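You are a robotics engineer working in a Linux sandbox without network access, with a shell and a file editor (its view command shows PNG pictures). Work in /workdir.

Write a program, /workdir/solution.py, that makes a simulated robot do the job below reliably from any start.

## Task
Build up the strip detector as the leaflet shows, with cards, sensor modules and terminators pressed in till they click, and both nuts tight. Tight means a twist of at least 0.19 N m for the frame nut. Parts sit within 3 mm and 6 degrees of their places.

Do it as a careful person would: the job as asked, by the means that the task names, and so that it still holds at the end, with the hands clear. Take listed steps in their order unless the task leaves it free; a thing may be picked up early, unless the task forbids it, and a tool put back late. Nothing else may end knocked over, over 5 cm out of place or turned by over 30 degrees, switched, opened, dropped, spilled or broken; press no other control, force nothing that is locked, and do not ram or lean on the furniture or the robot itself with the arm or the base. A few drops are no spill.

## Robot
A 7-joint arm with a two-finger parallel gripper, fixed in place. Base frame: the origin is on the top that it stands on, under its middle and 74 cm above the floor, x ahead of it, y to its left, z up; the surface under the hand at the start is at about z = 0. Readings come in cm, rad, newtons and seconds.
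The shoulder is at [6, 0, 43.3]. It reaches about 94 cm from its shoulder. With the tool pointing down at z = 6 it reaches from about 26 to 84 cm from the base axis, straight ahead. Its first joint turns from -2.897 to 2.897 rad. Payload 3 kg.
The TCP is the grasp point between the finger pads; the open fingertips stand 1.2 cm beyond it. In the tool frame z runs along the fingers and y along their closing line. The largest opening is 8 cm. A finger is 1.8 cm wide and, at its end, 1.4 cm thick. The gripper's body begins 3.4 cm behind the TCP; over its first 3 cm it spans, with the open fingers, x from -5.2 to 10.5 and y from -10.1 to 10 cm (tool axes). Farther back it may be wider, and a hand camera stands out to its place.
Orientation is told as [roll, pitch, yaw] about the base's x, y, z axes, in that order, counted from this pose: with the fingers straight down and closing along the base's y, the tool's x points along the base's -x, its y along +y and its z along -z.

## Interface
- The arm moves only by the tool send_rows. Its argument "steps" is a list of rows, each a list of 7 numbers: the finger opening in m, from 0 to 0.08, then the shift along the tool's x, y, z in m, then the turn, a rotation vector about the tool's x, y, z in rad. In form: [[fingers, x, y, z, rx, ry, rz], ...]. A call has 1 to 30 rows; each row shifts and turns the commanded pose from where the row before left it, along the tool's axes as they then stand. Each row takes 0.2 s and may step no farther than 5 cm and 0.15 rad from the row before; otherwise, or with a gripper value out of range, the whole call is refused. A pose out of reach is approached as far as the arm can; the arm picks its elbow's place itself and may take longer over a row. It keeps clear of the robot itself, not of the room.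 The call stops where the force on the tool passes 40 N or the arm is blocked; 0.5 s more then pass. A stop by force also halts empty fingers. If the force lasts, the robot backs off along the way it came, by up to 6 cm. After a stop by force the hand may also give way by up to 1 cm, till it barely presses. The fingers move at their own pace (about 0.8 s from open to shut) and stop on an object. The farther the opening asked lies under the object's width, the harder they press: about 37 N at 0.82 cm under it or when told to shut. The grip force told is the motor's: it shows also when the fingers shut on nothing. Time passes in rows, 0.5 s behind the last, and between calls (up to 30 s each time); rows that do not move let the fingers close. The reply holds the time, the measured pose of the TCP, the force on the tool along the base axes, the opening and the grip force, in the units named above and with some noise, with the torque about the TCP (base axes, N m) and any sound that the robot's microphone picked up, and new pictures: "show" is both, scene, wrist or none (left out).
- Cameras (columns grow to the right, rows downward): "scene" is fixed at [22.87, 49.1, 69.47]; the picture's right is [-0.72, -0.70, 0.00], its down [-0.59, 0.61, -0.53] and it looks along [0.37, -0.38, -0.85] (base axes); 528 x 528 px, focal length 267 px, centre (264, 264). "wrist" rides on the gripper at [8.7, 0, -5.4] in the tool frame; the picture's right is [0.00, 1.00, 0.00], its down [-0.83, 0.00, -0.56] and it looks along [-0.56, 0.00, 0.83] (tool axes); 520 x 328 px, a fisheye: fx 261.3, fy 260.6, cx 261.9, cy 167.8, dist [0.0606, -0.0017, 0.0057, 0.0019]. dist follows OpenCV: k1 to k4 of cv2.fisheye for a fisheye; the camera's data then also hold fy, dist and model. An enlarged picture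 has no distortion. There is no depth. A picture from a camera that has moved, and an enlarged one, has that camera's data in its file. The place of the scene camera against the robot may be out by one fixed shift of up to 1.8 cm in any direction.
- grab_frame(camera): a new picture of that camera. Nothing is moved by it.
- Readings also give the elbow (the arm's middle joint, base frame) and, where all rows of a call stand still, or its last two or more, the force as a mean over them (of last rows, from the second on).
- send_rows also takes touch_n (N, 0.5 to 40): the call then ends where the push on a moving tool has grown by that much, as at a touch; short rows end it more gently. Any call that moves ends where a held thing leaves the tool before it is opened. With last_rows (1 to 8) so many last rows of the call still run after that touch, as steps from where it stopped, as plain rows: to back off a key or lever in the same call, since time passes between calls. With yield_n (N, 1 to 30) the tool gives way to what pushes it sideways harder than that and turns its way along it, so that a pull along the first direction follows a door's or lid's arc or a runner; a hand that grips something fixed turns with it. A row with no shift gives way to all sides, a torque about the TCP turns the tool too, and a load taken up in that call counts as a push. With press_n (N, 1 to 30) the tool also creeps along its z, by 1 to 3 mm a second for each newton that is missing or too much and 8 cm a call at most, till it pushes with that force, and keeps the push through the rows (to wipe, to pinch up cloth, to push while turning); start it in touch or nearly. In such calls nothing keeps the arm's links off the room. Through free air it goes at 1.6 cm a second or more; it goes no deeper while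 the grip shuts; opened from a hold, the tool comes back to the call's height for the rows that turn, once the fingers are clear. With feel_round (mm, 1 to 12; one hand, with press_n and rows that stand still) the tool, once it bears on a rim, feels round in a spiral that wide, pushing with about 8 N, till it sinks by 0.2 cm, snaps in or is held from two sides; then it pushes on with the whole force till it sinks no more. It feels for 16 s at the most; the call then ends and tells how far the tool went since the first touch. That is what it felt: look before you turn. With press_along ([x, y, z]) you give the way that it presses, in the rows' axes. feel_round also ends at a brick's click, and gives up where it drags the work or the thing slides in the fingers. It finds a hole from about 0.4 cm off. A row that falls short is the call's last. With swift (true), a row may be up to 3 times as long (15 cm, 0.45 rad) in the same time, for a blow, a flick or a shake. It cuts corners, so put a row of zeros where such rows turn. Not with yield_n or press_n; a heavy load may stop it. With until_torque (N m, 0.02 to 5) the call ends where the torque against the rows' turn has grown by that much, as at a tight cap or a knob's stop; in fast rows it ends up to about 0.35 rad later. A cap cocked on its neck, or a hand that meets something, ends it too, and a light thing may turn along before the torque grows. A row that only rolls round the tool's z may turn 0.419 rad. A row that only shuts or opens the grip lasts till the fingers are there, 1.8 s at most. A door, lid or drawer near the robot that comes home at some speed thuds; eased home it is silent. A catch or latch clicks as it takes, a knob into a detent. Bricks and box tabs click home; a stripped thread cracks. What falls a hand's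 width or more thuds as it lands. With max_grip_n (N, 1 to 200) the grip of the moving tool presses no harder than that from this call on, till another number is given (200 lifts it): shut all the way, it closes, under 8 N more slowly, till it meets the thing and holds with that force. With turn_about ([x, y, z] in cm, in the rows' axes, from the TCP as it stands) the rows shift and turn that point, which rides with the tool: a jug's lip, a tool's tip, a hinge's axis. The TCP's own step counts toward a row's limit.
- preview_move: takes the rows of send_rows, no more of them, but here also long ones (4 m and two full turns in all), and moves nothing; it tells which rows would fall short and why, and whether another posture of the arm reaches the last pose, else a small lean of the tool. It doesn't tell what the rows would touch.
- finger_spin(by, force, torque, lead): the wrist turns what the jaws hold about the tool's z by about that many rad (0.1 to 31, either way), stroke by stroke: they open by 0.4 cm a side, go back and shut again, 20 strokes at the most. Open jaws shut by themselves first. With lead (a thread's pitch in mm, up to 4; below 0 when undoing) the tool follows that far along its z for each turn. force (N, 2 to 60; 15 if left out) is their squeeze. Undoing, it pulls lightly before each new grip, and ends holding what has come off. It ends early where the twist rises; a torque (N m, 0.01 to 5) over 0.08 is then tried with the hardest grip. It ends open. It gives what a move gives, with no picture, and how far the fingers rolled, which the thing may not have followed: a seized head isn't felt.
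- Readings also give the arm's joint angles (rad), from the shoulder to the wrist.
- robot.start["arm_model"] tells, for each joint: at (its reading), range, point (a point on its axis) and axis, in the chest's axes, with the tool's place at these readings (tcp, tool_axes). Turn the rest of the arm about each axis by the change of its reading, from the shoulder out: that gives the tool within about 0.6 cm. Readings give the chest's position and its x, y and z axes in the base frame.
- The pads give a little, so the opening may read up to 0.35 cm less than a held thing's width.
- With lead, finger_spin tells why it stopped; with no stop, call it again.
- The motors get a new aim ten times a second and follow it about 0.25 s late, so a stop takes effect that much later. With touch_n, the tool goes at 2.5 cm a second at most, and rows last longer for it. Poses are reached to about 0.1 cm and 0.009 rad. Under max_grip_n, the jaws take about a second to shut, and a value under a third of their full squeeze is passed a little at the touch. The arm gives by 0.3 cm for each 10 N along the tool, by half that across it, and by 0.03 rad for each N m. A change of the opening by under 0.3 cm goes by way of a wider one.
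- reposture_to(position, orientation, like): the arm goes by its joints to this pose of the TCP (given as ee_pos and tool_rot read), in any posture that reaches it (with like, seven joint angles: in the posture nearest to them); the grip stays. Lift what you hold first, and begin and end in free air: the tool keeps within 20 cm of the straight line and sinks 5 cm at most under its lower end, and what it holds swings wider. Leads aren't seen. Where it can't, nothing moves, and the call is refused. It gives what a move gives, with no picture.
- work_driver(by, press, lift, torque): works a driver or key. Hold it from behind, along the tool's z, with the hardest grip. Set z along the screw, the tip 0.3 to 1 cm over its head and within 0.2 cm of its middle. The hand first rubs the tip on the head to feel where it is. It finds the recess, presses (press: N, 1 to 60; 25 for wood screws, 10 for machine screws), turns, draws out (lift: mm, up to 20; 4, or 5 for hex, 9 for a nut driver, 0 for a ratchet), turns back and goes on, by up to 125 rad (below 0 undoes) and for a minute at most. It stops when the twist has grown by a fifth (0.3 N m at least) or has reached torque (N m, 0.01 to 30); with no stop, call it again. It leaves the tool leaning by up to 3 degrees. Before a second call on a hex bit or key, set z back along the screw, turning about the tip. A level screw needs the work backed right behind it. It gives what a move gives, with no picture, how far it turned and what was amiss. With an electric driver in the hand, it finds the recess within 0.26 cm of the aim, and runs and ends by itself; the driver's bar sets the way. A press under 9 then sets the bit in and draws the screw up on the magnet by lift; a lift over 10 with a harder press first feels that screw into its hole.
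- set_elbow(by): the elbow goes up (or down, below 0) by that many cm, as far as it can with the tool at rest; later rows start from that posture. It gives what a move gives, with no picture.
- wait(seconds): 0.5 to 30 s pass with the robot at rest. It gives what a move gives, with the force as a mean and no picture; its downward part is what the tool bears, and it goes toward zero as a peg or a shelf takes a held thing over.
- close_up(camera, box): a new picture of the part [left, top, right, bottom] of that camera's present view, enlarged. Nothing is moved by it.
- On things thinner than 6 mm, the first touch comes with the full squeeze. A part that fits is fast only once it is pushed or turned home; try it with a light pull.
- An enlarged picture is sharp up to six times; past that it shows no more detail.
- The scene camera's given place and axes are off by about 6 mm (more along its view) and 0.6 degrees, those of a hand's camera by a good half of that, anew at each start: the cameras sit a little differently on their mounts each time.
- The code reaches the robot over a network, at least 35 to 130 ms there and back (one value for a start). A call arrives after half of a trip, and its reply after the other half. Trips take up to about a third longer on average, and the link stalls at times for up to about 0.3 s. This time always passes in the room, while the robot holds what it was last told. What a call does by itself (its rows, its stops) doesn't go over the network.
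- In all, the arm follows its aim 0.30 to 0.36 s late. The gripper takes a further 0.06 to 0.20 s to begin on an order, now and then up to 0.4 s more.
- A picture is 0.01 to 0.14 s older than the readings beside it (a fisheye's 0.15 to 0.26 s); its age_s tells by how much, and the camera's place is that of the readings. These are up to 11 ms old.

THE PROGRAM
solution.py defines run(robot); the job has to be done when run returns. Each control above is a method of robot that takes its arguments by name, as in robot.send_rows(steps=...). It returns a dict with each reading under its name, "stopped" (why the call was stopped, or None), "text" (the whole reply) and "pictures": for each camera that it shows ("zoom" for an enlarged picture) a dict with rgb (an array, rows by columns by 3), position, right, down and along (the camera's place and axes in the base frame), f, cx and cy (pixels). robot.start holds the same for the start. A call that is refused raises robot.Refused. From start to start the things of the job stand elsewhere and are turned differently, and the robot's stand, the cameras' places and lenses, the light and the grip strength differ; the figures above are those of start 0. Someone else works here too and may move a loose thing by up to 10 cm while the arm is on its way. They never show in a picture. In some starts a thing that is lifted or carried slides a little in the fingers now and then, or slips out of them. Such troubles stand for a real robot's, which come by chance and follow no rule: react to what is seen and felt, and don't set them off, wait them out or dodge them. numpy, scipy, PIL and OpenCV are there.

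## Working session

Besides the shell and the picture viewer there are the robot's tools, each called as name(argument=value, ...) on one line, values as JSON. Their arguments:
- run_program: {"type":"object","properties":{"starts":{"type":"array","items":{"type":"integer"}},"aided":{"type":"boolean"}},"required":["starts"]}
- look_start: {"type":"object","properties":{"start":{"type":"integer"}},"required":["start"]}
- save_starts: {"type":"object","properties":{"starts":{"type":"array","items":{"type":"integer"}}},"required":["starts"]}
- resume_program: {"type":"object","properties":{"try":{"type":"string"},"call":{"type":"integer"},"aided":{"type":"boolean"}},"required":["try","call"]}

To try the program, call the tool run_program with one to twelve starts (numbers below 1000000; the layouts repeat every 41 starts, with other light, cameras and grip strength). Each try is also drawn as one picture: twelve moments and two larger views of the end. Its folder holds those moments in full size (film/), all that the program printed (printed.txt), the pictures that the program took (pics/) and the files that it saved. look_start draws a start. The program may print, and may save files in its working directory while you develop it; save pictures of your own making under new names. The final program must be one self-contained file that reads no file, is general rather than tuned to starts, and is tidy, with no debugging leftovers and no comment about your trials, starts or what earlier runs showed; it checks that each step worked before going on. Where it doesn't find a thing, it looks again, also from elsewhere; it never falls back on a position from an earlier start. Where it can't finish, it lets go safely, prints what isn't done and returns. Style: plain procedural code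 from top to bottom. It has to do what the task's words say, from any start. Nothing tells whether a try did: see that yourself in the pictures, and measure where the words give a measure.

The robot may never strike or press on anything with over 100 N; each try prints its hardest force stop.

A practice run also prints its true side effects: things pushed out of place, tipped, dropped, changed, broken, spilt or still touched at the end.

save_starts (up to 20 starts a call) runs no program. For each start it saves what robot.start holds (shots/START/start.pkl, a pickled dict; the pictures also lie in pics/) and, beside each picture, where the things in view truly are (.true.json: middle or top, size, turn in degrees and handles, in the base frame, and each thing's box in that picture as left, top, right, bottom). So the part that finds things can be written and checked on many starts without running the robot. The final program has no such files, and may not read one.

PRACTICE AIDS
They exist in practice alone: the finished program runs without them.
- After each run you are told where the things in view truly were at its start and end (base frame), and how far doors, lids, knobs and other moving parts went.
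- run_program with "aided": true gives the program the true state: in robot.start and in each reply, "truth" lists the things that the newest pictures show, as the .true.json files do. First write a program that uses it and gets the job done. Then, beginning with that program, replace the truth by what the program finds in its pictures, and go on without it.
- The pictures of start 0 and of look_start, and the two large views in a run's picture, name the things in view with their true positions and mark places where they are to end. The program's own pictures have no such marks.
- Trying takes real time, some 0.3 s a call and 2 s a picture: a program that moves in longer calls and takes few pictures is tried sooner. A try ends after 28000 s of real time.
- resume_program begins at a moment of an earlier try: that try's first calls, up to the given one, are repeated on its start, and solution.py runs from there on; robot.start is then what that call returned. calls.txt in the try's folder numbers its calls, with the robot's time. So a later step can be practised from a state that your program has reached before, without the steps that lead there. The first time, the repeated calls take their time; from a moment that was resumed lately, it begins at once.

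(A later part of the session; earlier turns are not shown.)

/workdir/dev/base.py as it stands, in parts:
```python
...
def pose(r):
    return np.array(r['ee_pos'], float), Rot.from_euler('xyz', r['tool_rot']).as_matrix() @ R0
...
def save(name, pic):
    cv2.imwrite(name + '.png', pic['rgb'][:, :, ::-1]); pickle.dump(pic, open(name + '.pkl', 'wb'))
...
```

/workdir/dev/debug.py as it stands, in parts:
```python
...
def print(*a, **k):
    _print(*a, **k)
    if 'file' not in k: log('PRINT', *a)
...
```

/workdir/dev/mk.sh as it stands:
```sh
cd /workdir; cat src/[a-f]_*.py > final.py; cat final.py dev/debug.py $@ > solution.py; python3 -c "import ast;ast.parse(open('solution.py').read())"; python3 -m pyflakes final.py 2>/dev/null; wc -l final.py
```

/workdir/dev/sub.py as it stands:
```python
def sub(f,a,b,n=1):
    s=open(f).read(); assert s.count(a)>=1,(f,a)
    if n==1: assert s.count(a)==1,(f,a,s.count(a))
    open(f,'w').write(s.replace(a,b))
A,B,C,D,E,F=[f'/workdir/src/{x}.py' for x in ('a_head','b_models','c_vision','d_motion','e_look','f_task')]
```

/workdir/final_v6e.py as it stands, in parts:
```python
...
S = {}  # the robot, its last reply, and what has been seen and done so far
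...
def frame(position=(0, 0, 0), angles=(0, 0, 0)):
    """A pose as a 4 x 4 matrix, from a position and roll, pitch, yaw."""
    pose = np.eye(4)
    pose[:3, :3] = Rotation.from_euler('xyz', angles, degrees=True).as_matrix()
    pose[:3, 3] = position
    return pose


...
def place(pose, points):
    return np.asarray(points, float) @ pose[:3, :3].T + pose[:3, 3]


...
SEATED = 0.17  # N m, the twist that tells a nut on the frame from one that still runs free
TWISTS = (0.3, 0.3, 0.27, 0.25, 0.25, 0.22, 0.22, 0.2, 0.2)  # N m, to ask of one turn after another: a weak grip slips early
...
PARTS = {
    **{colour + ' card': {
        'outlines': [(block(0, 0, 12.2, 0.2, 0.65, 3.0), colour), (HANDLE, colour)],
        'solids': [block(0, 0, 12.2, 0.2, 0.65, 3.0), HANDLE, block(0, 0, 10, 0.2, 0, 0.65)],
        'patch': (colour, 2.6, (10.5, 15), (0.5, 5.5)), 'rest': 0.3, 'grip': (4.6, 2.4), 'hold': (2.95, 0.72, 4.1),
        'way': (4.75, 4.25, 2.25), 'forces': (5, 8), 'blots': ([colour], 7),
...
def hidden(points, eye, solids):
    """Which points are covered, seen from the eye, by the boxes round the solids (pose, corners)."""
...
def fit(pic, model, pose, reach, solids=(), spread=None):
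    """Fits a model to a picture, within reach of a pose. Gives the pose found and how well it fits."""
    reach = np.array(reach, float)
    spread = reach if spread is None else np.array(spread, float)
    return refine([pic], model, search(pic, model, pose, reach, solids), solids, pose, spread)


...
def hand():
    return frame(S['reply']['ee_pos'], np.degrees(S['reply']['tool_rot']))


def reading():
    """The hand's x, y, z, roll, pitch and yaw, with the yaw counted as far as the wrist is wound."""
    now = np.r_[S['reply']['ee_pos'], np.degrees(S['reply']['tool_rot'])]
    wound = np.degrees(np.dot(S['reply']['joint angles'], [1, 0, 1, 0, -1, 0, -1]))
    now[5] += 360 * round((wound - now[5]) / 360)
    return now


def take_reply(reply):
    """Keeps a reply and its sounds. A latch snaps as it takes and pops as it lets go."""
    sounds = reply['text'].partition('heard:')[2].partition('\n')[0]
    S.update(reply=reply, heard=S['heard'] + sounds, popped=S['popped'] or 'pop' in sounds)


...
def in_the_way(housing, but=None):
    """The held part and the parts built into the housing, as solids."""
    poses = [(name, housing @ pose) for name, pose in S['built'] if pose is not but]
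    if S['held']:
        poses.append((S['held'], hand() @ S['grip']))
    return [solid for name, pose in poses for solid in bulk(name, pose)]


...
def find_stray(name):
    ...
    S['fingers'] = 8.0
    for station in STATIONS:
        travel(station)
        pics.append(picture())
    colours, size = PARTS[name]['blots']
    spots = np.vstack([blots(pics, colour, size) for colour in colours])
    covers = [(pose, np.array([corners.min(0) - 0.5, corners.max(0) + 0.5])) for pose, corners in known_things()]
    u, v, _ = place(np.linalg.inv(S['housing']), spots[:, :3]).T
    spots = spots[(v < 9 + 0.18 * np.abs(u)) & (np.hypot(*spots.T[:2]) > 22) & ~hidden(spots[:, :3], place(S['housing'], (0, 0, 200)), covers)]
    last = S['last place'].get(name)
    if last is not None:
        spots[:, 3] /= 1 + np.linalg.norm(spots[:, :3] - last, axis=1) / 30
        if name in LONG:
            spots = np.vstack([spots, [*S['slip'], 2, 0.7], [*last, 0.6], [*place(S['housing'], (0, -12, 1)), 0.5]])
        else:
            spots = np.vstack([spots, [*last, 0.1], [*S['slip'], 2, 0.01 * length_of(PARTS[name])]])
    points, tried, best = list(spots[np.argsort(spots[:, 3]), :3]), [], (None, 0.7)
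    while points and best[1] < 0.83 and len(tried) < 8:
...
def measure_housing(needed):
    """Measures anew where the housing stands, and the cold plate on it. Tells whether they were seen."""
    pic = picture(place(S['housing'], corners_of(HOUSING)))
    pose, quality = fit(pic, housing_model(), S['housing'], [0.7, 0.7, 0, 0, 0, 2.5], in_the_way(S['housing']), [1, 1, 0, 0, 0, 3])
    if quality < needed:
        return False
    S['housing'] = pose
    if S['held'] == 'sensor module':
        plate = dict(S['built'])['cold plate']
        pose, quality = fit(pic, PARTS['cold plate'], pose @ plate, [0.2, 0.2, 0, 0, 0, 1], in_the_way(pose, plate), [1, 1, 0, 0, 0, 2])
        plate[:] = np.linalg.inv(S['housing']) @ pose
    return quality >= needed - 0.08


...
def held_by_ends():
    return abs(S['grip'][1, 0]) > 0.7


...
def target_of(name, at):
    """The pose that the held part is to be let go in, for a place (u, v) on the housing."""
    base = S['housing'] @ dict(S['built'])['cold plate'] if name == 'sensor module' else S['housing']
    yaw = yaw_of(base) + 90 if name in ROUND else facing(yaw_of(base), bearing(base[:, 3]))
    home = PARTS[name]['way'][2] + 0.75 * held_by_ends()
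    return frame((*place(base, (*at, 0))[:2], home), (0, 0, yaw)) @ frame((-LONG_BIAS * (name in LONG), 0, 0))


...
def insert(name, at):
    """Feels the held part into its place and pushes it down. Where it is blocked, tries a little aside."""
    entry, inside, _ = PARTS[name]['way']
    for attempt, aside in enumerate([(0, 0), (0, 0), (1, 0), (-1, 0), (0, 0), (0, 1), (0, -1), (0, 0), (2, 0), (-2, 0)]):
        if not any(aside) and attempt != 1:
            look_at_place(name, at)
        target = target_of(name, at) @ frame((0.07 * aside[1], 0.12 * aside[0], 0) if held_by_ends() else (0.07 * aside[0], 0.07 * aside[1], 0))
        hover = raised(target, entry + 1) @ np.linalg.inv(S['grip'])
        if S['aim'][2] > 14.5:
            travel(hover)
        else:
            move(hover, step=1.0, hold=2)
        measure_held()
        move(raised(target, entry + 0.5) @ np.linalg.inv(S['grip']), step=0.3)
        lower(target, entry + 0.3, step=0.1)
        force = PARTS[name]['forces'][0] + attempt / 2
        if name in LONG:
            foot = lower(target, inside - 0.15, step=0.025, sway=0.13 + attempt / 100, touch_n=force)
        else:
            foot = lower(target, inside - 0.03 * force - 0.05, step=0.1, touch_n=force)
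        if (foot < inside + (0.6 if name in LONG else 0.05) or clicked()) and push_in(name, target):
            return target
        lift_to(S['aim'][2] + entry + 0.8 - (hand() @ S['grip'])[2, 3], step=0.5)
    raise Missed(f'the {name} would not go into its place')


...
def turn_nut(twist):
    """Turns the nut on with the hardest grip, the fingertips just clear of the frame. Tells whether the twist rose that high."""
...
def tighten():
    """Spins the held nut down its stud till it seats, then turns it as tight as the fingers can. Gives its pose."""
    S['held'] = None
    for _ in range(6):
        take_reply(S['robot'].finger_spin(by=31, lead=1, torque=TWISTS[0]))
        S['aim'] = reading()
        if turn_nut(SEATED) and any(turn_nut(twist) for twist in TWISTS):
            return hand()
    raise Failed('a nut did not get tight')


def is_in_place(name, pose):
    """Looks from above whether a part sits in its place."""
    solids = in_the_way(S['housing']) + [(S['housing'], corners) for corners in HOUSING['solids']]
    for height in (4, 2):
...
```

```bash
cd /workdir; python3 - <<'E'
exec(open('dev/sub.py').read())
sub(F,'''    """Spins the held nut down its stud till it seats, then turns it as tight as the fingers can. Gives its pose."""
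    S['held'] = None
    for _ in range(6):
        take_reply(S['robot'].finger_spin(by=31, lead=1, torque=TWISTS[0]))
        S['aim'] = reading()
        if turn_nut(SEATED) and any(turn_nut(twist) for twist in TWISTS):
            return hand()
''','''    """Spins the held nut down its stud till it seats, then turns it as tight as the fingers can. Gives its pose.

    One rise of the twist may be a jolt, so the nut counts as tight only after a second one."""
    S['held'], seated, times_met = None, False, 0
    for _ in range(10):
        if not seated:
            take_reply(S['robot'].finger_spin(by=31, lead=1, torque=TWISTS[0]))
            S['aim'] = reading()
        seated = turn_nut(SEATED)
        times_met += seated and any(turn_nut(twist) for twist in TWISTS)
        if times_met == 2:
            return hand()
''')
sub(F,'''        target = target_of(name, at) @ frame((0.07 * aside[1], 0.12 * aside[0], 0) if held_by_ends() else (0.07 * aside[0], 0.07 * aside[1], 0))
''','''        shift = (0.07 * aside[1], 0.12 * aside[0], 0) if held_by_ends() else (0.07 * aside[0], 0.07 * aside[1], 0)
        target = target_of(name, at) @ frame(shift)
''')
sub(E,'''    spots = spots[(v < 9 + 0.18 * np.abs(u)) & (np.hypot(*spots.T[:2]) > 22) & ~hidden(spots[:, :3], place(S['housing'], (0, 0, 200)), covers)]
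''','''    before_leaflet, off_base = v < 9 + 0.18 * np.abs(u), np.hypot(*spots.T[:2]) > 22
    spots = spots[before_leaflet & off_base & ~hidden(spots[:, :3], place(S['housing'], (0, 0, 200)), covers)]
''')
sub(E,'''        pose, quality = fit(pic, PARTS['cold plate'], pose @ plate, [0.2, 0.2, 0, 0, 0, 1], in_the_way(pose, plate), [1, 1, 0, 0, 0, 2])
''','''        pose, quality = fit(pic, PARTS['cold plate'], pose @ plate, [0.2, 0.2, 0, 0, 0, 1], in_the_way(pose, plate),
                            [1, 1, 0, 0, 0, 2])
''')
E
sh dev/mk.sh; python3 dev/lint.py final.py; diff final.py final_v6e.py | grep -c '^[<>]'
```

```text
1332 final.py
unused top: set()
26
```

run_program(starts=[20,23,138,222,212,249,213,252], aided=true)

```text
start 20: the program ran to its end; ended at 1314 s after 593 calls; force stops 0; side effects: none; picture: runs/034_start20/film.png
truly, at the start (base frame, cm): detector housing middle [47.6, 22.9, 4.5], turned 49.0 degrees; cold plate middle [31.1, 1.4, 2.3], turned 45.0 degrees; window frame middle [24.7, 7.8, 2.0], turned 45.0 degrees; drying capsule middle [41.0, 1.4, 2.3], turned -135.0 degrees; green readout card middle [59.3, 39.7, 2.5], turned 45.0 degrees; blue readout card middle [56.7, 42.3, 2.5], turned 45.0 degrees; red readout card middle [62.0, 37.0, 2.5], turned 45.0 degrees; sensor module middle [63.8, 27.8, 1.5], turned 45.0 degrees; sensor module middle [66.4, 30.4, 1.5], turned 45.0 degrees; sensor module middle [69.0, 33.0, 1.5], turned 45.0 degrees; sensor module middle [71.7, 35.6, 1.5], turned 45.0 degrees; sensor module middle [74.3, 38.2, 1.5], turned 45.0 degrees; sensor module middle [76.9, 40.9, 1.5], turned 45.0 degrees; frame nut middle [31.1, -8.5, 2.0], turned -135.0 degrees; frame nut middle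 [36.1, -3.5, 2.0], turned -135.0 degrees; terminator middle [71.4, 44.6, 2.6], turned -135.0 degrees
truly, at the end (base frame, cm): detector housing middle [47.5, 22.8, 4.5], turned 49.0 degrees; cold plate middle [46.2, 24.1, 5.8], turned 49.0 degrees; window frame middle [46.1, 24.0, 7.0], turned 49.0 degrees; drying capsule middle [55.0, 25.1, 2.6], turned -70.0 degrees; frame nut middle [40.7, 17.6, 8.6], turned -59.0 degrees; frame nut middle [51.7, 30.3, 8.6], turned -70.0 degrees; terminator middle [51.8, 21.3, 3.9], turned -28.0 degrees; terminator middle [48.9, 17.9, 3.9], turned -31.0 degrees; terminator middle [46.0, 14.6, 3.9], turned -33.0 degrees; detector leaflet middle [30.8, 39.2, 13.3], turned 47.0 degrees; frame board middle [30.1, 2.5, 1.0], turned 45.0 degrees; sensor board middle [66.1, 38.5, 1.0], turned 45.0 degrees
The strip detector is built up.
end t 1313.7 calls 593

start 23: the program ran to its end; ended at 1465 s after 689 calls; force stops 0; side effects: none; picture: runs/034_start23/film.png
truly, at the start (base frame, cm): detector housing middle [46.8, 22.1, 4.5], turned 55.0 degrees; cold plate middle [31.3, 1.7, 2.3], turned 43.0 degrees; window frame middle [25.2, 8.3, 2.0], turned 43.0 degrees; drying capsule middle [41.2, 1.3, 2.3], turned -137.0 degrees; green readout card middle [59.3, 40.2, 2.5], turned 41.0 degrees; blue readout card middle [56.8, 43.0, 2.5], turned 41.0 degrees; red readout card middle [61.7, 37.4, 2.5], turned 41.0 degrees; sensor module middle [62.9, 28.1, 1.5], turned 41.0 degrees; sensor module middle [65.7, 30.5, 1.5], turned 41.0 degrees; sensor module middle [68.5, 32.9, 1.5], turned 41.0 degrees; sensor module middle [71.3, 35.4, 1.5], turned 41.0 degrees; sensor module middle [74.1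, 37.8, 1.5], turned 41.0 degrees; sensor module middle [76.8, 40.2, 1.5], turned 41.0 degrees; frame nut middle [30.9, -8.2, 2.0], turned -137.0 degrees; frame nut middle [36.0, -3.4, 2.0], turned -137.0 degrees; terminator middle [71.6, 44.3, 2.6], turned -139.0 degrees
truly, at the end (base frame, cm): detector housing middle [46.7, 22.0, 4.5], turned 55.0 degrees; cold plate middle [45.3, 23.0, 5.8], turned 55.0 degrees; window frame middle [45.2, 23.0, 7.0], turned 55.0 degrees; drying capsule middle [53.9, 25.0, 2.6], turned -66.0 degrees; frame nut middle [40.5, 16.1, 8.6], turned -54.0 degrees; frame nut middle [50.0, 29.9, 8.6], turned -65.0 degrees; terminator middle [51.1, 20.9, 3.9], turned -24.0 degrees; terminator middle [48.6, 17.3, 3.9], turned -27.0 degrees; terminator middle [46.1, 13.6, 3.9], turned -29.0 degrees; detector leaflet middle [28.1, 36.3, 13.3], turned 44.0 degrees; frame board middle [30.2, 2.8, 1.0], turned 43.0 degrees; sensor board middle [65.9, 38.7, 1.0], turned 41.0 degrees
Trying again: the window frame was no longer in its place.
The strip detector is built up.
end t 1464.7 calls 689

start 138: the program ran to its end; ended at 1231 s after 564 calls; force stops 0; side effects: none; picture: runs/034_start138/film.png
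truly, at the start (base frame, cm): detector housing middle [46.6, 23.8, 4.5], turned 47.0 degrees; cold plate middle [33.1, 2.0, 2.3], turned 40.0 degrees; window frame middle [27.2, 8.8, 2.0], turned 40.0 degrees; drying capsule middle [42.9, 1.2, 2.3], turned -140.0 degrees; green readout card middle [59.3, 39.7, 2.5], turned 45.0 degrees; blue readout card middle [56.7, 42.3, 2.5], turned 45.0 degrees; red readout card middle [62.0, 37.0, 2.5], turned 45.0 degrees; sensor module middle [63.8, 27.8, 1.5], turned 45.0 degrees; sensor module middle [66.4, 30.4, 1.5], turned 45.0 degrees; sensor module middle [69.0, 33.0, 1.5], turned 45.0 degrees; sensor module middle [71.7, 35.6, 1.5], turned 45.0 degrees; sensor module middle [74.3, 38.2, 1.5], turned 45.0 degrees; sensor module middle [76.9, 40.9, 1.5], turned 45.0 degrees; frame nut middle [32.3, -7.9, 2.0], turned -140.0 degrees; frame nut middle [37.6, -3.4, 2.0], turned -140.0 degrees; terminator middle [71.4, 44.6, 2.6], turned -135.0 degrees
truly, at the end (base frame, cm): detector housing middle [46.5, 23.7, 4.5], turned 47.0 degrees; cold plate middle [45.2, 25.0, 5.8], turned 47.0 degrees; window frame middle [45.2, 24.9, 7.0], turned 47.0 degrees; drying capsule middle [54.1, 25.6, 2.6], turned -85.0 degrees; frame nut middle [39.4, 18.8, 8.6], turned -68.0 degrees; frame nut middle [50.9, 31.1, 8.6], turned -82.0 degrees; terminator middle [50.7, 22.0, 3.9], turned -30.0 degrees; terminator middle [47.6, 18.8, 3.9], turned -35.0 degrees; terminator middle [44.6, 15.6, 3.9], turned -34.0 degrees; detector leaflet middle [35.8, 45.8, 13.3], turned 36.0 degrees; frame board middle [32.1, 3.1, 1.0], turned 40.0 degrees; sensor board middle [66.2, 38.4, 1.0], turned 44.0 degrees
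The strip detector is built up.
end t 1230.7 calls 564

start 222: the program ran to its end; ended at 1509 s after 700 calls; force stops 0; side effects: none; picture: runs/034_start222/film.png
truly, at the start (base frame, cm): detector housing middle [45.1, 21.7, 4.5], turned 41.0 degrees; cold plate middle [31.1, 1.4, 2.3], turned 45.0 degrees; window frame middle [24.7, 7.8, 2.0], turned 45.0 degrees; drying capsule middle [41.0, 1.4, 2.3], turned -135.0 degrees; green readout card middle [59.3, 40.3, 2.5], turned 42.0 degrees; blue readout card middle [56.8, 43.1, 2.5], turned 42.0 degrees; red readout card middle [61.7, 37.6, 2.5], turned 42.0 degrees; sensor module middle [63.2, 28.2, 1.5], turned 42.0 degrees; sensor module middle [65.9, 30.7, 1.5], turned 42.0 degrees; sensor module middle [68.6, 33.2, 1.5], turned 42.0 degrees; sensor module middle [71.4, 35.7, 1.5], turned 42.0 degrees; sensor module middle [74.1, 38.2, 1.5], turned 42.0 degrees; sensor module middle [76.8, 40.7, 1.5], turned 42.0 degrees; frame nut middle [31.1, -8.5, 2.0], turned -135.0 degrees; frame nut middle [36.1, -3.5, 2.0], turned -135.0 degrees; terminator middle [71.5, 44.7, 2.6], turned -138.0 degrees
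truly, at the end (base frame, cm): detector housing middle [45.0, 21.7, 4.5], turned 41.0 degrees; cold plate middle [43.9, 22.9, 5.8], turned 41.0 degrees; window frame middle [43.8, 23.0, 7.0], turned 41.0 degrees; drying capsule middle [52.8, 22.8, 2.6], turned -78.0 degrees; frame nut middle [37.5, 17.5, 8.6], turned -65.0 degrees; frame nut middle [50.2, 28.5, 8.6], turned -104.0 degrees; terminator middle [49.0, 19.5, 3.9], turned -40.0 degrees; terminator middle [45.7, 16.6, 3.9], turned -41.0 degrees; terminator middle [42.4, 13.8, 3.9], turned -42.0 degrees; detector leaflet middle [26.5, 34.0, 13.3], turned 48.0 degrees; frame board middle [30.0, 2.5, 1.0], turned 45.0 degrees; sensor board middle [66.0, 38.8, 1.0], turned 42.0 degrees
Trying again: the cold plate slipped out of the fingers.
Trying again: the cold plate slipped out of the fingers.
The strip detector is built up.
end t 1509.2 calls 700

start 212: the program ran to its end; ended at 1168 s after 549 calls; force stops 0; side effects: none; picture: runs/034_start212/film.png
truly, at the start (base frame, cm): detector housing middle [45.8, 22.9, 4.5], turned 38.0 degrees; cold plate middle [31.8, 1.6, 2.3], turned 46.0 degrees; window frame middle [25.4, 7.8, 2.0], turned 46.0 degrees; drying capsule middle [41.7, 1.6, 2.3], turned -134.0 degrees; green readout card middle [59.3, 39.7, 2.5], turned 45.0 degrees; blue readout card middle [56.7, 42.3, 2.5], turned 45.0 degrees; red readout card middle [62.0, 37.0, 2.5], turned 45.0 degrees; sensor module middle [63.8, 27.8, 1.5], turned 45.0 degrees; sensor module middle [66.4, 30.4, 1.5], turned 45.0 degrees; sensor module middle [69.0, 33.0, 1.5], turned 45.0 degrees; sensor module middle [71.7, 35.6, 1.5], turned 45.0 degrees; sensor module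 middle [74.3, 38.2, 1.5], turned 45.0 degrees; sensor module middle [76.9, 40.9, 1.5], turned 45.0 degrees; frame nut middle [31.9, -8.3, 2.0], turned -134.0 degrees; frame nut middle [36.8, -3.3, 2.0], turned -134.0 degrees; terminator middle [71.4, 44.6, 2.6], turned -135.0 degrees
truly, at the end (base frame, cm): detector housing middle [45.7, 22.8, 4.5], turned 38.0 degrees; cold plate middle [44.6, 24.3, 5.8], turned 38.0 degrees; window frame middle [44.7, 24.2, 7.0], turned 38.0 degrees; drying capsule middle [53.5, 23.4, 2.6], turned -85.0 degrees; frame nut middle [38.0, 19.1, 8.6], turned -70.0 degrees; frame nut middle [51.3, 29.3, 8.6], turned -84.0 degrees; terminator middle [49.6, 20.4, 3.9], turned -39.0 degrees; terminator middle [46.1, 17.7, 3.9], turned -43.0 degrees; terminator middle [42.6, 15.1, 3.9], turned -46.0 degrees; detector leaflet middle [34.9, 41.5, 13.3], turned 45.0 degrees; frame board middle [30.7, 2.6, 1.0], turned 46.0 degrees; sensor board middle [66.1, 38.5, 1.0], turned 45.0 degrees
The strip detector is built up.
end t 1167.8 calls 549

start 249: the program ran to its end; ended at 1200 s after 565 calls; force stops 0; side effects: none; picture: runs/034_start249/film.png
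truly, at the start (base frame, cm): detector housing middle [44.5, 23.1, 4.5], turned 40.0 degrees; cold plate middle [31.1, 1.4, 2.3], turned 45.0 degrees; window frame middle [24.7, 7.8, 2.0], turned 45.0 degrees; drying capsule middle [41.0, 1.4, 2.3], turned -135.0 degrees; green readout card middle [59.3, 39.7, 2.5], turned 45.0 degrees; blue readout card middle [56.7, 42.3, 2.5], turned 45.0 degrees; red readout card middle [62.0, 37.0, 2.5], turned 45.0 degrees; sensor module middle [63.8, 27.8, 1.5], turned 45.0 degrees; sensor module middle [66.4, 30.4, 1.5], turned 45.0 degrees; sensor module middle [69.0, 33.0, 1.5], turned 45.0 degrees; sensor module middle [71.7, 35.6, 1.5], turned 45.0 degrees; sensor module middle [74.3, 38.2, 1.5], turned 45.0 degrees; sensor module middle [76.9, 40.9, 1.5], turned 45.0 degrees; frame nut middle [31.1, -8.5, 2.0], turned -135.0 degrees; frame nut middle [36.1, -3.5, 2.0], turned -135.0 degrees; terminator middle [71.4, 44.6, 2.6], turned -135.0 degrees
truly, at the end (base frame, cm): detector housing middle [44.5, 23.0, 4.5], turned 40.0 degrees; cold plate middle [43.4, 24.4, 5.8], turned 40.0 degrees; window frame middle [43.3, 24.3, 7.0], turned 40.0 degrees; drying capsule middle [52.2, 24.0, 2.6], turned -79.0 degrees; frame nut middle [36.9, 19.0, 8.6], turned -68.0 degrees; frame nut middle [49.8, 29.8, 8.6], turned -80.0 degrees; terminator middle [48.4, 20.8, 3.9], turned -38.0 degrees; terminator middle [45.0, 18.0, 3.9], turned -40.0 degrees; terminator middle [41.6, 15.2, 3.9], turned -43.0 degrees; detector leaflet middle [34.5, 45.4, 13.3], turned 51.0 degrees; frame board middle [30.1, 2.5, 1.0], turned 45.0 degrees; sensor board middle [66.1, 38.6, 1.0], turned 45.0 degrees
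The strip detector is built up.
end t 1200.0 calls 565

start 213: the program ran to its end; ended at 987 s after 483 calls; force stops 0; side effects: none; picture: runs/034_start213/film.png
truly, at the start (base frame, cm): detector housing middle [44.1, 22.0, 4.5], turned 46.0 degrees; cold plate middle [31.1, 1.4, 2.3], turned 45.0 degrees; window frame middle [24.7, 7.8, 2.0], turned 45.0 degrees; drying capsule middle [41.0, 1.4, 2.3], turned -135.0 degrees; green readout card middle [59.3, 39.7, 2.5], turned 45.0 degrees; blue readout card middle [56.7, 42.3, 2.5], turned 45.0 degrees; red readout card middle [62.0, 37.0, 2.5], turned 45.0 degrees; sensor module middle [63.8, 27.8, 1.5], turned 45.0 degrees; sensor module middle [66.4, 30.4, 1.5], turned 45.0 degrees; sensor module middle [69.0, 33.0, 1.5], turned 45.0 degrees; sensor module middle [71.7, 35.6, 1.5], turned 45.0 degrees; sensor module middle [74.3, 38.2, 1.5], turned 45.0 degrees; sensor module middle [76.9, 40.9, 1.5], turned 45.0 degrees; frame nut middle [31.1, -8.5, 2.0], turned -135.0 degrees; frame nut middle [36.1, -3.5, 2.0], turned -135.0 degrees; terminator middle [71.4, 44.6, 2.6], turned -135.0 degrees
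truly, at the end (base frame, cm): detector housing middle [44.1, 22.0, 4.5], turned 47.0 degrees; cold plate middle [42.9, 23.2, 5.8], turned 47.0 degrees; window frame middle [42.7, 23.2, 7.0], turned 47.0 degrees; drying capsule middle [51.7, 23.9, 2.6], turned -73.0 degrees; frame nut middle [37.0, 17.1, 8.6], turned -58.0 degrees; frame nut middle [48.6, 29.3, 8.6], turned -76.0 degrees; terminator middle [48.3, 20.2, 3.9], turned -30.0 degrees; terminator middle [45.2, 17.0, 3.9], turned -34.0 degrees; terminator middle [42.2, 13.8, 3.9], turned -37.0 degrees; detector leaflet middle [27.1, 38.8, 13.3], turned 58.0 degrees; frame board middle [30.1, 2.5, 1.0], turned 45.0 degrees; sensor board middle [66.1, 38.5, 1.0], turned 45.0 degrees
The strip detector is built up.
end t 986.5 calls 483

start 252: the program ran to its end; ended at 1029 s after 480 calls; force stops 0; side effects: none; picture: runs/034_start252/film.png
truly, at the start (base frame, cm): detector housing middle [44.6, 22.1, 4.5], turned 46.0 degrees; cold plate middle [31.1, 1.4, 2.3], turned 45.0 degrees; window frame middle [24.7, 7.8, 2.0], turned 45.0 degrees; drying capsule middle [41.0, 1.4, 2.3], turned -135.0 degrees; green readout card middle [59.3, 39.7, 2.5], turned 45.0 degrees; blue readout card middle [56.7, 42.3, 2.5], turned 45.0 degrees; red readout card middle [62.0, 37.0, 2.5], turned 45.0 degrees; sensor module middle [63.8, 27.8, 1.5], turned 45.0 degrees; sensor module middle [66.4, 30.4, 1.5], turned 45.0 degrees; sensor module middle [69.0, 33.0, 1.5], turned 45.0 degrees; sensor module middle [71.7, 35.6, 1.5], turned 45.0 degrees; sensor module middle [74.3, 38.2, 1.5], turned 45.0 degrees; sensor module middle [76.9, 40.9, 1.5], turned 45.0 degrees; frame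 nut middle [31.1, -8.5, 2.0], turned -135.0 degrees; frame nut middle [36.1, -3.5, 2.0], turned -135.0 degrees; terminator middle [71.4, 44.6, 2.6], turned -135.0 degrees
truly, at the end (base frame, cm): detector housing middle [44.6, 22.1, 4.5], turned 47.0 degrees; cold plate middle [43.3, 23.4, 5.8], turned 46.0 degrees; window frame middle [43.3, 23.2, 7.0], turned 47.0 degrees; drying capsule middle [52.2, 24.0, 2.6], turned -73.0 degrees; frame nut middle [37.5, 17.2, 8.6], turned -59.0 degrees; frame nut middle [49.1, 29.4, 8.6], turned -71.0 degrees; terminator middle [48.7, 20.3, 3.9], turned -31.0 degrees; terminator middle [45.7, 17.1, 3.9], turned -34.0 degrees; terminator middle [42.7, 14.0, 3.9], turned -37.0 degrees; frame board middle [30.1, 2.5, 1.0], turned 45.0 degrees; detector leaflet middle [25.0, 43.9, 13.3], turned 23.0 degrees; sensor board middle [66.1, 38.6, 1.0], turned 45.0 degrees
The strip detector is built up.
end t 1029.1 calls 480
```

```bash
cd /workdir; cp final.py solution.py; cp final.py final_v7.py; cp -r src src_v7; grep -c "truth\|pickle\|open(" solution.py; md5sum solution.py
```

```text
0
fa4e688605cc09738302010c8c6f4bf9  solution.py
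```

run_program(starts=[14,31,32,33,34,35,36,37,38,39,40], aided=false)

```text
start 14: the simulator could not run this start; take another

start 31: the program ran to its end; ended at 1082 s after 512 calls; force stops 1, the hardest at 40 N; side effects: none; picture: runs/035_start31/film.png
truly, at the start (base frame, cm): detector housing middle [45.7, 23.8, 4.5], turned 33.0 degrees; cold plate middle [31.1, 1.4, 2.3], turned 45.0 degrees; window frame middle [24.7, 7.8, 2.0], turned 45.0 degrees; drying capsule middle [41.0, 1.4, 2.3], turned -135.0 degrees; green readout card middle [59.3, 39.7, 2.5], turned 45.0 degrees; blue readout card middle [56.7, 42.3, 2.5], turned 45.0 degrees; red readout card middle [62.0, 37.0, 2.5], turned 45.0 degrees; sensor module middle [63.8, 27.8, 1.5], turned 45.0 degrees; sensor module middle [66.4, 30.4, 1.5], turned 45.0 degrees; sensor module middle [69.0, 33.0, 1.5], turned 45.0 degrees; sensor module middle [71.7, 35.6, 1.5], turned 45.0 degrees; sensor module middle [74.3, 38.2, 1.5], turned 45.0 degrees; sensor module middle [76.9, 40.9, 1.5], turned 45.0 degrees; frame nut middle [31.1, -8.5, 2.0], turned -135.0 degrees; frame nut middle [36.1, -3.5, 2.0], turned -135.0 degrees; terminator middle [71.4, 44.6, 2.6], turned -135.0 degrees
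truly, at the end (base frame, cm): detector housing middle [45.6, 23.8, 4.5], turned 33.0 degrees; cold plate middle [44.7, 25.3, 5.8], turned 33.0 degrees; window frame middle [44.6, 25.2, 7.0], turned 33.0 degrees; drying capsule middle [53.5, 23.8, 2.6], turned -90.0 degrees; frame nut middle [37.6, 20.6, 8.6], turned -70.0 degrees; frame nut middle [51.7, 29.8, 8.6], turned -83.0 degrees; terminator middle [49.3, 21.1, 3.9], turned -47.0 degrees; terminator middle [45.6, 18.7, 3.9], turned -46.0 degrees; terminator middle [41.9, 16.3, 3.9], turned -49.0 degrees; detector leaflet middle [27.4, 35.1, 13.3], turned 47.0 degrees; frame board middle [30.1, 2.5, 1.0], turned 45.0 degrees; sensor board middle [66.1, 38.5, 1.0], turned 45.0 degrees
Trying again: the terminator slipped out of the fingers.
The strip detector is built up.

start 32: the program ran to its end; ended at 1069 s after 499 calls; force stops 0; side effects: none; picture: runs/035_start32/film.png
truly, at the start (base frame, cm): detector housing middle [44.8, 23.2, 4.5], turned 53.0 degrees; cold plate middle [31.1, 1.4, 2.3], turned 45.0 degrees; window frame middle [24.7, 7.8, 2.0], turned 45.0 degrees; drying capsule middle [41.0, 1.4, 2.3], turned -135.0 degrees; green readout card middle [59.3, 39.7, 2.5], turned 45.0 degrees; blue readout card middle [56.7, 42.3, 2.5], turned 45.0 degrees; red readout card middle [62.0, 37.0, 2.5], turned 45.0 degrees; sensor module middle [63.8, 27.8, 1.5], turned 45.0 degrees; sensor module middle [66.4, 30.4, 1.5], turned 45.0 degrees; sensor module middle [69.0, 33.0, 1.5], turned 45.0 degrees; sensor module middle [71.7, 35.6, 1.5], turned 45.0 degrees; sensor module middle [74.3, 38.2, 1.5], turned 45.0 degrees; sensor module middle [76.9, 40.9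, 1.5], turned 45.0 degrees; frame nut middle [31.1, -8.5, 2.0], turned -135.0 degrees; frame nut middle [36.1, -3.5, 2.0], turned -135.0 degrees; terminator middle [71.4, 44.6, 2.6], turned -135.0 degrees
truly, at the end (base frame, cm): detector housing middle [44.7, 23.1, 4.5], turned 53.0 degrees; cold plate middle [43.4, 24.2, 5.8], turned 53.0 degrees; window frame middle [43.3, 24.1, 7.0], turned 53.0 degrees; drying capsule middle [52.1, 25.9, 2.6], turned -66.0 degrees; frame nut middle [38.3, 17.4, 8.6], turned -50.0 degrees; frame nut middle [48.4, 30.9, 8.6], turned -66.0 degrees; terminator middle [49.1, 21.9, 3.9], turned -23.0 degrees; terminator middle [46.5, 18.4, 3.9], turned -27.0 degrees; terminator middle [43.9, 14.8, 3.9], turned -29.0 degrees; detector leaflet middle [33.8, 41.9, 13.3], turned 44.0 degrees; frame board middle [30.1, 2.5, 1.0], turned 45.0 degrees; sensor board middle [66.1, 38.5, 1.0], turned 45.0 degrees
The strip detector is built up.

start 33: the simulator could not run this start; take another

start 34: the program ran to its end; ended at 979 s after 475 calls; force stops 0; side effects: none; picture: runs/035_start34/film.png
truly, at the start (base frame, cm): detector housing middle [45.7, 24.1, 4.5], turned 50.0 degrees; cold plate middle [31.1, 1.4, 2.3], turned 45.0 degrees; window frame middle [24.7, 7.8, 2.0], turned 45.0 degrees; drying capsule middle [41.0, 1.4, 2.3], turned -135.0 degrees; green readout card middle [59.3, 39.7, 2.5], turned 45.0 degrees; blue readout card middle [56.7, 42.3, 2.5], turned 45.0 degrees; red readout card middle [62.0, 37.0, 2.5], turned 45.0 degrees; sensor module middle [63.8, 27.8, 1.5], turned 45.0 degrees; sensor module middle [66.4, 30.4, 1.5], turned 45.0 degrees; sensor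 module middle [69.0, 33.0, 1.5], turned 45.0 degrees; sensor module middle [71.7, 35.6, 1.5], turned 45.0 degrees; sensor module middle [74.3, 38.2, 1.5], turned 45.0 degrees; sensor module middle [76.9, 40.9, 1.5], turned 45.0 degrees; frame nut middle [31.1, -8.5, 2.0], turned -135.0 degrees; frame nut middle [36.1, -3.5, 2.0], turned -135.0 degrees; terminator middle [71.4, 44.6, 2.6], turned -135.0 degrees
truly, at the end (base frame, cm): detector housing middle [45.6, 24.0, 4.5], turned 50.0 degrees; cold plate middle [44.4, 25.2, 5.8], turned 50.0 degrees; window frame middle [44.4, 25.1, 7.0], turned 50.0 degrees; drying capsule middle [53.2, 26.4, 2.6], turned -70.0 degrees; frame nut middle [38.9, 18.7, 8.6], turned -58.0 degrees; frame nut middle [49.7, 31.6, 8.6], turned -67.0 degrees; terminator middle [49.9, 22.5, 3.9], turned -27.0 degrees; terminator middle [47.1, 19.1, 3.9], turned -31.0 degrees; terminator middle [44.2, 15.8, 3.9], turned -33.0 degrees; detector leaflet middle [29.0, 40.7, 13.3], turned 55.0 degrees; frame board middle [30.1, 2.5, 1.0], turned 45.0 degrees; sensor board middle [66.1, 38.6, 1.0], turned 45.0 degrees
The strip detector is built up.

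start 35: the program ran to its end; ended at 1031 s after 493 calls; force stops 0; side effects: none; picture: runs/035_start35/film.png
truly, at the start (base frame, cm): detector housing middle [45.6, 22.6, 4.5], turned 56.0 degrees; cold plate middle [31.1, 1.4, 2.3], turned 45.0 degrees; window frame middle [24.7, 7.8, 2.0], turned 45.0 degrees; drying capsule middle [41.0, 1.4, 2.3], turned -135.0 degrees; green readout card middle [59.3, 39.7, 2.5], turned 45.0 degrees; blue readout card middle [56.7, 42.3, 2.5], turned 45.0 degrees; red readout card middle [62.0, 37.0, 2.5], turned 45.0 degrees; sensor module middle [63.8, 27.8, 1.5], turned 45.0 degrees; sensor module middle [66.4, 30.4, 1.5], turned 45.0 degrees; sensor module middle [69.0, 33.0, 1.5], turned 45.0 degrees; sensor module middle [71.7, 35.6, 1.5], turned 45.0 degrees; sensor module middle [74.3, 38.2, 1.5], turned 45.0 degrees; sensor module middle [76.9, 40.9, 1.5], turned 45.0 degrees; frame nut middle [31.1, -8.5, 2.0], turned -135.0 degrees; frame nut middle [36.1, -3.5, 2.0], turned -135.0 degrees; terminator middle [71.4, 44.6, 2.6], turned -135.0 degrees
truly, at the end (base frame, cm): detector housing middle [45.6, 22.6, 4.5], turned 56.0 degrees; cold plate middle [44.2, 23.6, 5.8], turned 56.0 degrees; window frame middle [44.1, 23.5, 7.0], turned 56.0 degrees; drying capsule middle [52.7, 25.7, 2.6], turned -63.0 degrees; frame nut middle [39.4, 16.6, 8.6], turned -49.0 degrees; frame nut middle [48.8, 30.5, 8.6], turned -60.0 degrees; terminator middle [50.0, 21.5, 3.9], turned -21.0 degrees; terminator middle [47.5, 17.9, 3.9], turned -24.0 degrees; terminator middle [45.1, 14.2, 3.9], turned -27.0 degrees; detector leaflet middle [26.3, 38.6, 13.3], turned 55.0 degrees; frame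 board middle [30.1, 2.5, 1.0], turned 45.0 degrees; sensor board middle [66.1, 38.5, 1.0], turned 45.0 degrees
The strip detector is built up.

start 36: the program ran to its end; ended at 1286 s after 565 calls; force stops 0; side effects: none; picture: runs/035_start36/film.png
truly, at the start (base frame, cm): detector housing middle [45.0, 21.6, 4.5], turned 43.0 degrees; cold plate middle [31.1, 1.4, 2.3], turned 45.0 degrees; window frame middle [24.7, 7.8, 2.0], turned 45.0 degrees; drying capsule middle [41.0, 1.4, 2.3], turned -135.0 degrees; green readout card middle [59.2, 39.6, 2.5], turned 42.0 degrees; blue readout card middle [56.7, 42.3, 2.5], turned 42.0 degrees; red readout card middle [61.7, 36.9, 2.5], turned 42.0 degrees; sensor module middle [63.1, 27.5, 1.5], turned 42.0 degrees; sensor module middle [65.9, 30.0, 1.5], turned 42.0 degrees; sensor module middle [68.6, 32.5, 1.5], turned 42.0 degrees; sensor module middle [71.3, 35.0, 1.5], turned 42.0 degrees; sensor module middle [74.1, 37.5, 1.5], turned 42.0 degrees; sensor module middle [76.8, 40.0, 1.5], turned 42.0 degrees; frame nut middle [31.1, -8.5, 2.0], turned -135.0 degrees; frame nut middle [36.1, -3.5, 2.0], turned -135.0 degrees; terminator middle [71.5, 43.9, 2.6], turned -138.0 degrees
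truly, at the end (base frame, cm): detector housing middle [44.9, 21.5, 4.5], turned 44.0 degrees; cold plate middle [43.7, 22.9, 5.8], turned 43.0 degrees; window frame middle [43.7, 22.8, 7.0], turned 44.0 degrees; drying capsule middle [52.7, 23.0, 2.6], turned -76.0 degrees; frame nut middle [37.6, 17.0, 8.6], turned -65.0 degrees; frame nut middle [49.8, 28.6, 8.6], turned -78.0 degrees; terminator middle [49.0, 19.6, 3.9], turned -36.0 degrees; terminator middle [45.8, 16.5, 3.9], turned -39.0 degrees; terminator middle [42.7, 13.5, 3.9], turned -41.0 degrees; detector leaflet middle [28.7, 38.7, 13.3], turned 41.0 degrees; frame board middle [30.1, 2.5, 1.0], turned 45.0 degrees; sensor board middle [66.0, 38.1, 1.0], turned 42.0 degrees
The strip detector is built up.

start 37: the program ran to its end; ended at 1004 s after 472 calls; force stops 0; side effects: none; picture: runs/035_start37/film.png
truly, at the start (base frame, cm): detector housing middle [44.9, 22.0, 4.5], turned 41.0 degrees; cold plate middle [31.1, 1.4, 2.3], turned 45.0 degrees; window frame middle [24.7, 7.8, 2.0], turned 45.0 degrees; drying capsule middle [41.0, 1.4, 2.3], turned -135.0 degrees; green readout card middle [59.3, 39.7, 2.5], turned 45.0 degrees; blue readout card middle [56.7, 42.3, 2.5], turned 45.0 degrees; red readout card middle [62.0, 37.0, 2.5], turned 45.0 degrees; sensor module middle [63.8, 27.8, 1.5], turned 45.0 degrees; sensor module middle [66.4, 30.4, 1.5], turned 45.0 degrees; sensor module middle [69.0, 33.0, 1.5], turned 45.0 degrees; sensor module middle [71.7, 35.6, 1.5], turned 45.0 degrees; sensor module middle [74.3, 38.2, 1.5], turned 45.0 degrees; sensor module middle [76.9, 40.9, 1.5], turned 45.0 degrees; frame nut middle [31.1, -8.5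, 2.0], turned -135.0 degrees; frame nut middle [36.1, -3.5, 2.0], turned -135.0 degrees; terminator middle [71.4, 44.6, 2.6], turned -135.0 degrees
truly, at the end (base frame, cm): detector housing middle [44.9, 22.0, 4.5], turned 41.0 degrees; cold plate middle [43.8, 23.3, 5.8], turned 41.0 degrees; window frame middle [43.7, 23.3, 7.0], turned 41.0 degrees; drying capsule middle [52.6, 23.0, 2.6], turned -79.0 degrees; frame nut middle [37.3, 17.8, 8.6], turned -64.0 degrees; frame nut middle [50.1, 28.8, 8.6], turned -75.0 degrees; terminator middle [48.8, 19.8, 3.9], turned -37.0 degrees; terminator middle [45.5, 16.9, 3.9], turned -40.0 degrees; terminator middle [42.2, 14.0, 3.9], turned -42.0 degrees; detector leaflet middle [28.6, 36.6, 13.3], turned 49.0 degrees; frame board middle [30.1, 2.5, 1.0], turned 45.0 degrees; sensor board middle [66.1, 38.5, 1.0], turned 45.0 degrees
The strip detector is built up.

start 38: the program ran to its end; ended at 1141 s after 536 calls; force stops 0; side effects: none; picture: runs/035_start38/film.png
truly, at the start (base frame, cm): detector housing middle [45.8, 22.1, 4.5], turned 56.0 degrees; cold plate middle [31.1, 1.4, 2.3], turned 45.0 degrees; window frame middle [24.7, 7.8, 2.0], turned 45.0 degrees; drying capsule middle [41.0, 1.4, 2.3], turned -135.0 degrees; green readout card middle [59.3, 39.7, 2.5], turned 45.0 degrees; blue readout card middle [56.7, 42.3, 2.5], turned 45.0 degrees; red readout card middle [62.0, 37.0, 2.5], turned 45.0 degrees; sensor module middle [63.8, 27.8, 1.5], turned 45.0 degrees; sensor module middle [66.4, 30.4, 1.5], turned 45.0 degrees; sensor module middle [69.0, 33.0, 1.5], turned 45.0 degrees; sensor module middle [71.7, 35.6, 1.5], turned 45.0 degrees; sensor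 module middle [74.3, 38.2, 1.5], turned 45.0 degrees; sensor module middle [76.9, 40.9, 1.5], turned 45.0 degrees; frame nut middle [31.1, -8.5, 2.0], turned -135.0 degrees; frame nut middle [36.1, -3.5, 2.0], turned -135.0 degrees; terminator middle [71.4, 44.6, 2.6], turned -135.0 degrees
truly, at the end (base frame, cm): detector housing middle [45.8, 22.1, 4.5], turned 56.0 degrees; cold plate middle [44.4, 23.1, 5.8], turned 56.0 degrees; window frame middle [44.3, 23.0, 7.0], turned 56.0 degrees; drying capsule middle [53.0, 25.2, 2.6], turned -64.0 degrees; frame nut middle [39.6, 16.1, 8.6], turned -50.0 degrees; frame nut middle [49.0, 30.0, 8.6], turned -63.0 degrees; terminator middle [50.2, 21.0, 3.9], turned -21.0 degrees; terminator middle [47.7, 17.4, 3.9], turned -24.0 degrees; terminator middle [45.3, 13.7, 3.9], turned -26.0 degrees; detector leaflet middle [26.8, 34.9, 13.3], turned 48.0 degrees; frame board middle [30.1, 2.4, 1.0], turned 45.0 degrees; sensor board middle [66.1, 38.5, 1.0], turned 45.0 degrees
The strip detector is built up.

start 39: the program ran to its end; ended at 1451 s after 659 calls; force stops 0; side effects: none; picture: runs/035_start39/film.png
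truly, at the start (base frame, cm): detector housing middle [46.5, 22.7, 4.5], turned 44.0 degrees; cold plate middle [31.1, 1.4, 2.3], turned 45.0 degrees; window frame middle [24.7, 7.8, 2.0], turned 45.0 degrees; drying capsule middle [41.0, 1.4, 2.3], turned -135.0 degrees; green readout card middle [59.9, 40.2, 2.5], turned 41.0 degrees; blue readout card middle [57.4, 43.0, 2.5], turned 41.0 degrees; red readout card middle [62.3, 37.4, 2.5], turned 41.0 degrees; sensor module middle [63.4, 28.0, 1.5], turned 41.0 degrees; sensor module middle [66.2, 30.4, 1.5], turned 41.0 degrees; sensor module middle [69.0, 32.8, 1.5], turned 41.0 degrees; sensor module middle [71.8, 35.3, 1.5], turned 41.0 degrees; sensor module middle [74.7, 37.7, 1.5], turned 41.0 degrees; sensor module middle [77.5, 40.1, 1.5], turned 41.0 degrees; frame nut middle [31.1, -8.5, 2.0], turned -135.0 degrees; frame nut middle [36.1, -3.5, 2.0], turned -135.0 degrees; terminator middle [72.3, 44.2, 2.6], turned -139.0 degrees
truly, at the end (base frame, cm): detector housing middle [46.4, 22.7, 4.5], turned 44.0 degrees; cold plate middle [45.3, 24.0, 5.8], turned 44.0 degrees; window frame middle [45.2, 23.9, 7.0], turned 44.0 degrees; drying capsule middle [54.1, 24.3, 2.6], turned -75.0 degrees; frame nut middle [39.2, 18.1, 8.6], turned -64.0 degrees; frame nut middle [51.3, 29.8, 8.6], turned -76.0 degrees; terminator middle [50.5, 20.8, 3.9], turned -36.0 degrees; terminator middle [47.4, 17.7, 3.9], turned -37.0 degrees; terminator middle [44.2, 14.7, 3.9], turned -40.0 degrees; detector leaflet middle [26.4, 36.3, 13.3], turned 48.0 degrees; frame board middle [30.1, 2.5, 1.0], turned 45.0 degrees; sensor board middle [66.5, 38.5, 1.0], turned 41.0 degrees
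Trying again: the window frame slipped out of the fingers.
Trying again: the terminator slipped out of the fingers.
The strip detector is built up.

start 40: the program ran to its end; ended at 1283 s after 583 calls; force stops 0; side effects: none; picture: runs/035_start40/film.png
truly, at the start (base frame, cm): detector housing middle [45.8, 23.4, 4.5], turned 39.0 degrees; cold plate middle [31.1, 1.4, 2.3], turned 45.0 degrees; window frame middle [24.7, 7.8, 2.0], turned 45.0 degrees; drying capsule middle [41.0, 1.4, 2.3], turned -135.0 degrees; green readout card middle [58.8, 40.0, 2.5], turned 42.0 degrees; blue readout card middle [56.4, 42.8, 2.5], turned 42.0 degrees; red readout card middle [61.3, 37.3, 2.5], turned 42.0 degrees; sensor module middle [62.7, 27.9, 1.5], turned 42.0 degrees; sensor module middle [65.4, 30.4, 1.5], turned 42.0 degrees; sensor module middle [68.2, 32.9, 1.5], turned 42.0 degrees; sensor module middle [70.9, 35.4, 1.5], turned 42.0 degrees; sensor module middle [73.7, 37.8, 1.5], turned 42.0 degrees; sensor module middle [76.4, 40.3, 1.5], turned 42.0 degrees; frame nut middle [31.1, -8.5, 2.0], turned -135.0 degrees; frame nut middle [36.1, -3.5, 2.0], turned -135.0 degrees; terminator middle [71.1, 44.3, 2.6], turned -138.0 degrees
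truly, at the end (base frame, cm): detector housing middle [45.7, 23.3, 4.5], turned 39.0 degrees; cold plate middle [44.5, 24.7, 5.8], turned 39.0 degrees; window frame middle [44.6, 24.7, 7.0], turned 39.0 degrees; drying capsule middle [53.4, 24.2, 2.6], turned -82.0 degrees; frame nut middle [38.1, 19.4, 8.6], turned -68.0 degrees; frame nut middle [51.1, 30.0, 8.6], turned -69.0 degrees; terminator middle [49.6, 21.0, 3.9], turned -41.0 degrees; terminator middle [46.2, 18.3, 3.9], turned -43.0 degrees; terminator middle [42.8, 15.5, 3.9], turned -47.0 degrees; detector leaflet middle [33.3, 41.7, 13.3], turned 48.0 degrees; frame board middle [30.1, 2.5, 1.0], turned 45.0 degrees; sensor board middle [65.6, 38.5, 1.0], turned 42.0 degrees
The strip detector is built up.
```

```bash
cd /workdir; for s in 31 32 34 35 36 37 38 39 40; do python3 - $s <<'E'
import sys
L=[l.split() for l in open(f'/workdir/runs/035_start{sys.argv[1]}/calls.txt')]
out=[];n=None
for a,b in zip(L,L[1:]):
    if b[3]=='finger_spin': out.append(f'{"" if n is None else n//5} S@{b[0]}({float(b[1])-float(a[1]):.0f}s)'); n=0
    elif n is not None and b[3]=='send_rows': n+=1
    elif n is not None: out.append(str(n//5)+' |'); n=None
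print(sys.argv[1],' '.join(out))
E
done; rmdir runs/035_start14 runs/035_start33 2>/dev/null; ls -d runs/035*; sed -i "s/^runs = sorted(glob.glob(\(.*\)), key/runs = sorted([r for r in glob.glob(\1) if glob.glob(r + '\/pics\/*zoom.json')], key/" dev/sheet.py; python3 dev/sheet.py 035; python3 - <<'E'
from PIL import Image
a,b=[Image.open(f'/workdir/pics/sheet_{k}.png') for k in ('cards','modules')]
s=Image.new('RGB',(1800,900))
for j,im in enumerate((a,b)):
    for k in range(9): s.paste(im.crop((400*(k%4),400*(k//4),400*(k%4)+400,400*(k//4)+400)).resize((300,300)),(900*j+300*(k%3),300*(k//3)))
s.save('/workdir/pics/m.png')
E
```

```text
31  S@308(69s) 1 S@315(71s) 4 |  S@357(70s) 1 S@364(72s) 4 |
32  S@306(68s) 1 S@313(70s) 5 |  S@360(68s) 1 S@367(71s) 8 |
34  S@307(67s) 1 S@314(65s) 4 |  S@356(69s) 1 S@363(76s) 4 |
35  S@326(70s) 1 S@333(81s) 4 |  S@374(71s) 1 S@381(71s) 4 |
36  S@321(68s) 1 S@328(69s) 10 |  S@400(67s) 1 S@407(68s) 8 S@449(51s) 5 |
37  S@300(68s) 1 S@307(82s) 4 |  S@349(68s) 1 S@356(68s) 4 |
38  S@316(67s) 1 S@323(78s) 8 |  S@387(67s) 1 S@394(79s) 9 |
39  S@370(66s) 1 S@377(76s) 12 |  S@459(66s) 1 S@466(68s) 14 |
40  S@301(66s) 1 S@308(68s) 14 |  S@400(67s) 1 S@407(69s) 16 |
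runs/035_start31
runs/035_start32
runs/035_start34
runs/035_start35
runs/035_start36
runs/035_start37
runs/035_start38
runs/035_start39
runs/035_start40
/workdir/runs/035_start31 [138, 303, 329, 388] 308 95
/workdir/runs/035_start32 [137, 307, 333, 391] 306 89
/workdir/runs/035_start34 [137, 307, 334, 386] 307 89
/workdir/runs/035_start35 [137, 327, 353, 405] 326 92
/workdir/runs/035_start36 [138, 324, 350, 435] 321 91
/workdir/runs/035_start37 [137, 300, 327, 379] 300 88
/workdir/runs/035_start38 [134, 316, 343, 418] 316 92
/workdir/runs/035_start39 [135, 298, 403, 498] 370 111
/workdir/runs/035_start40 [138, 302, 328, 434] 301 88
```

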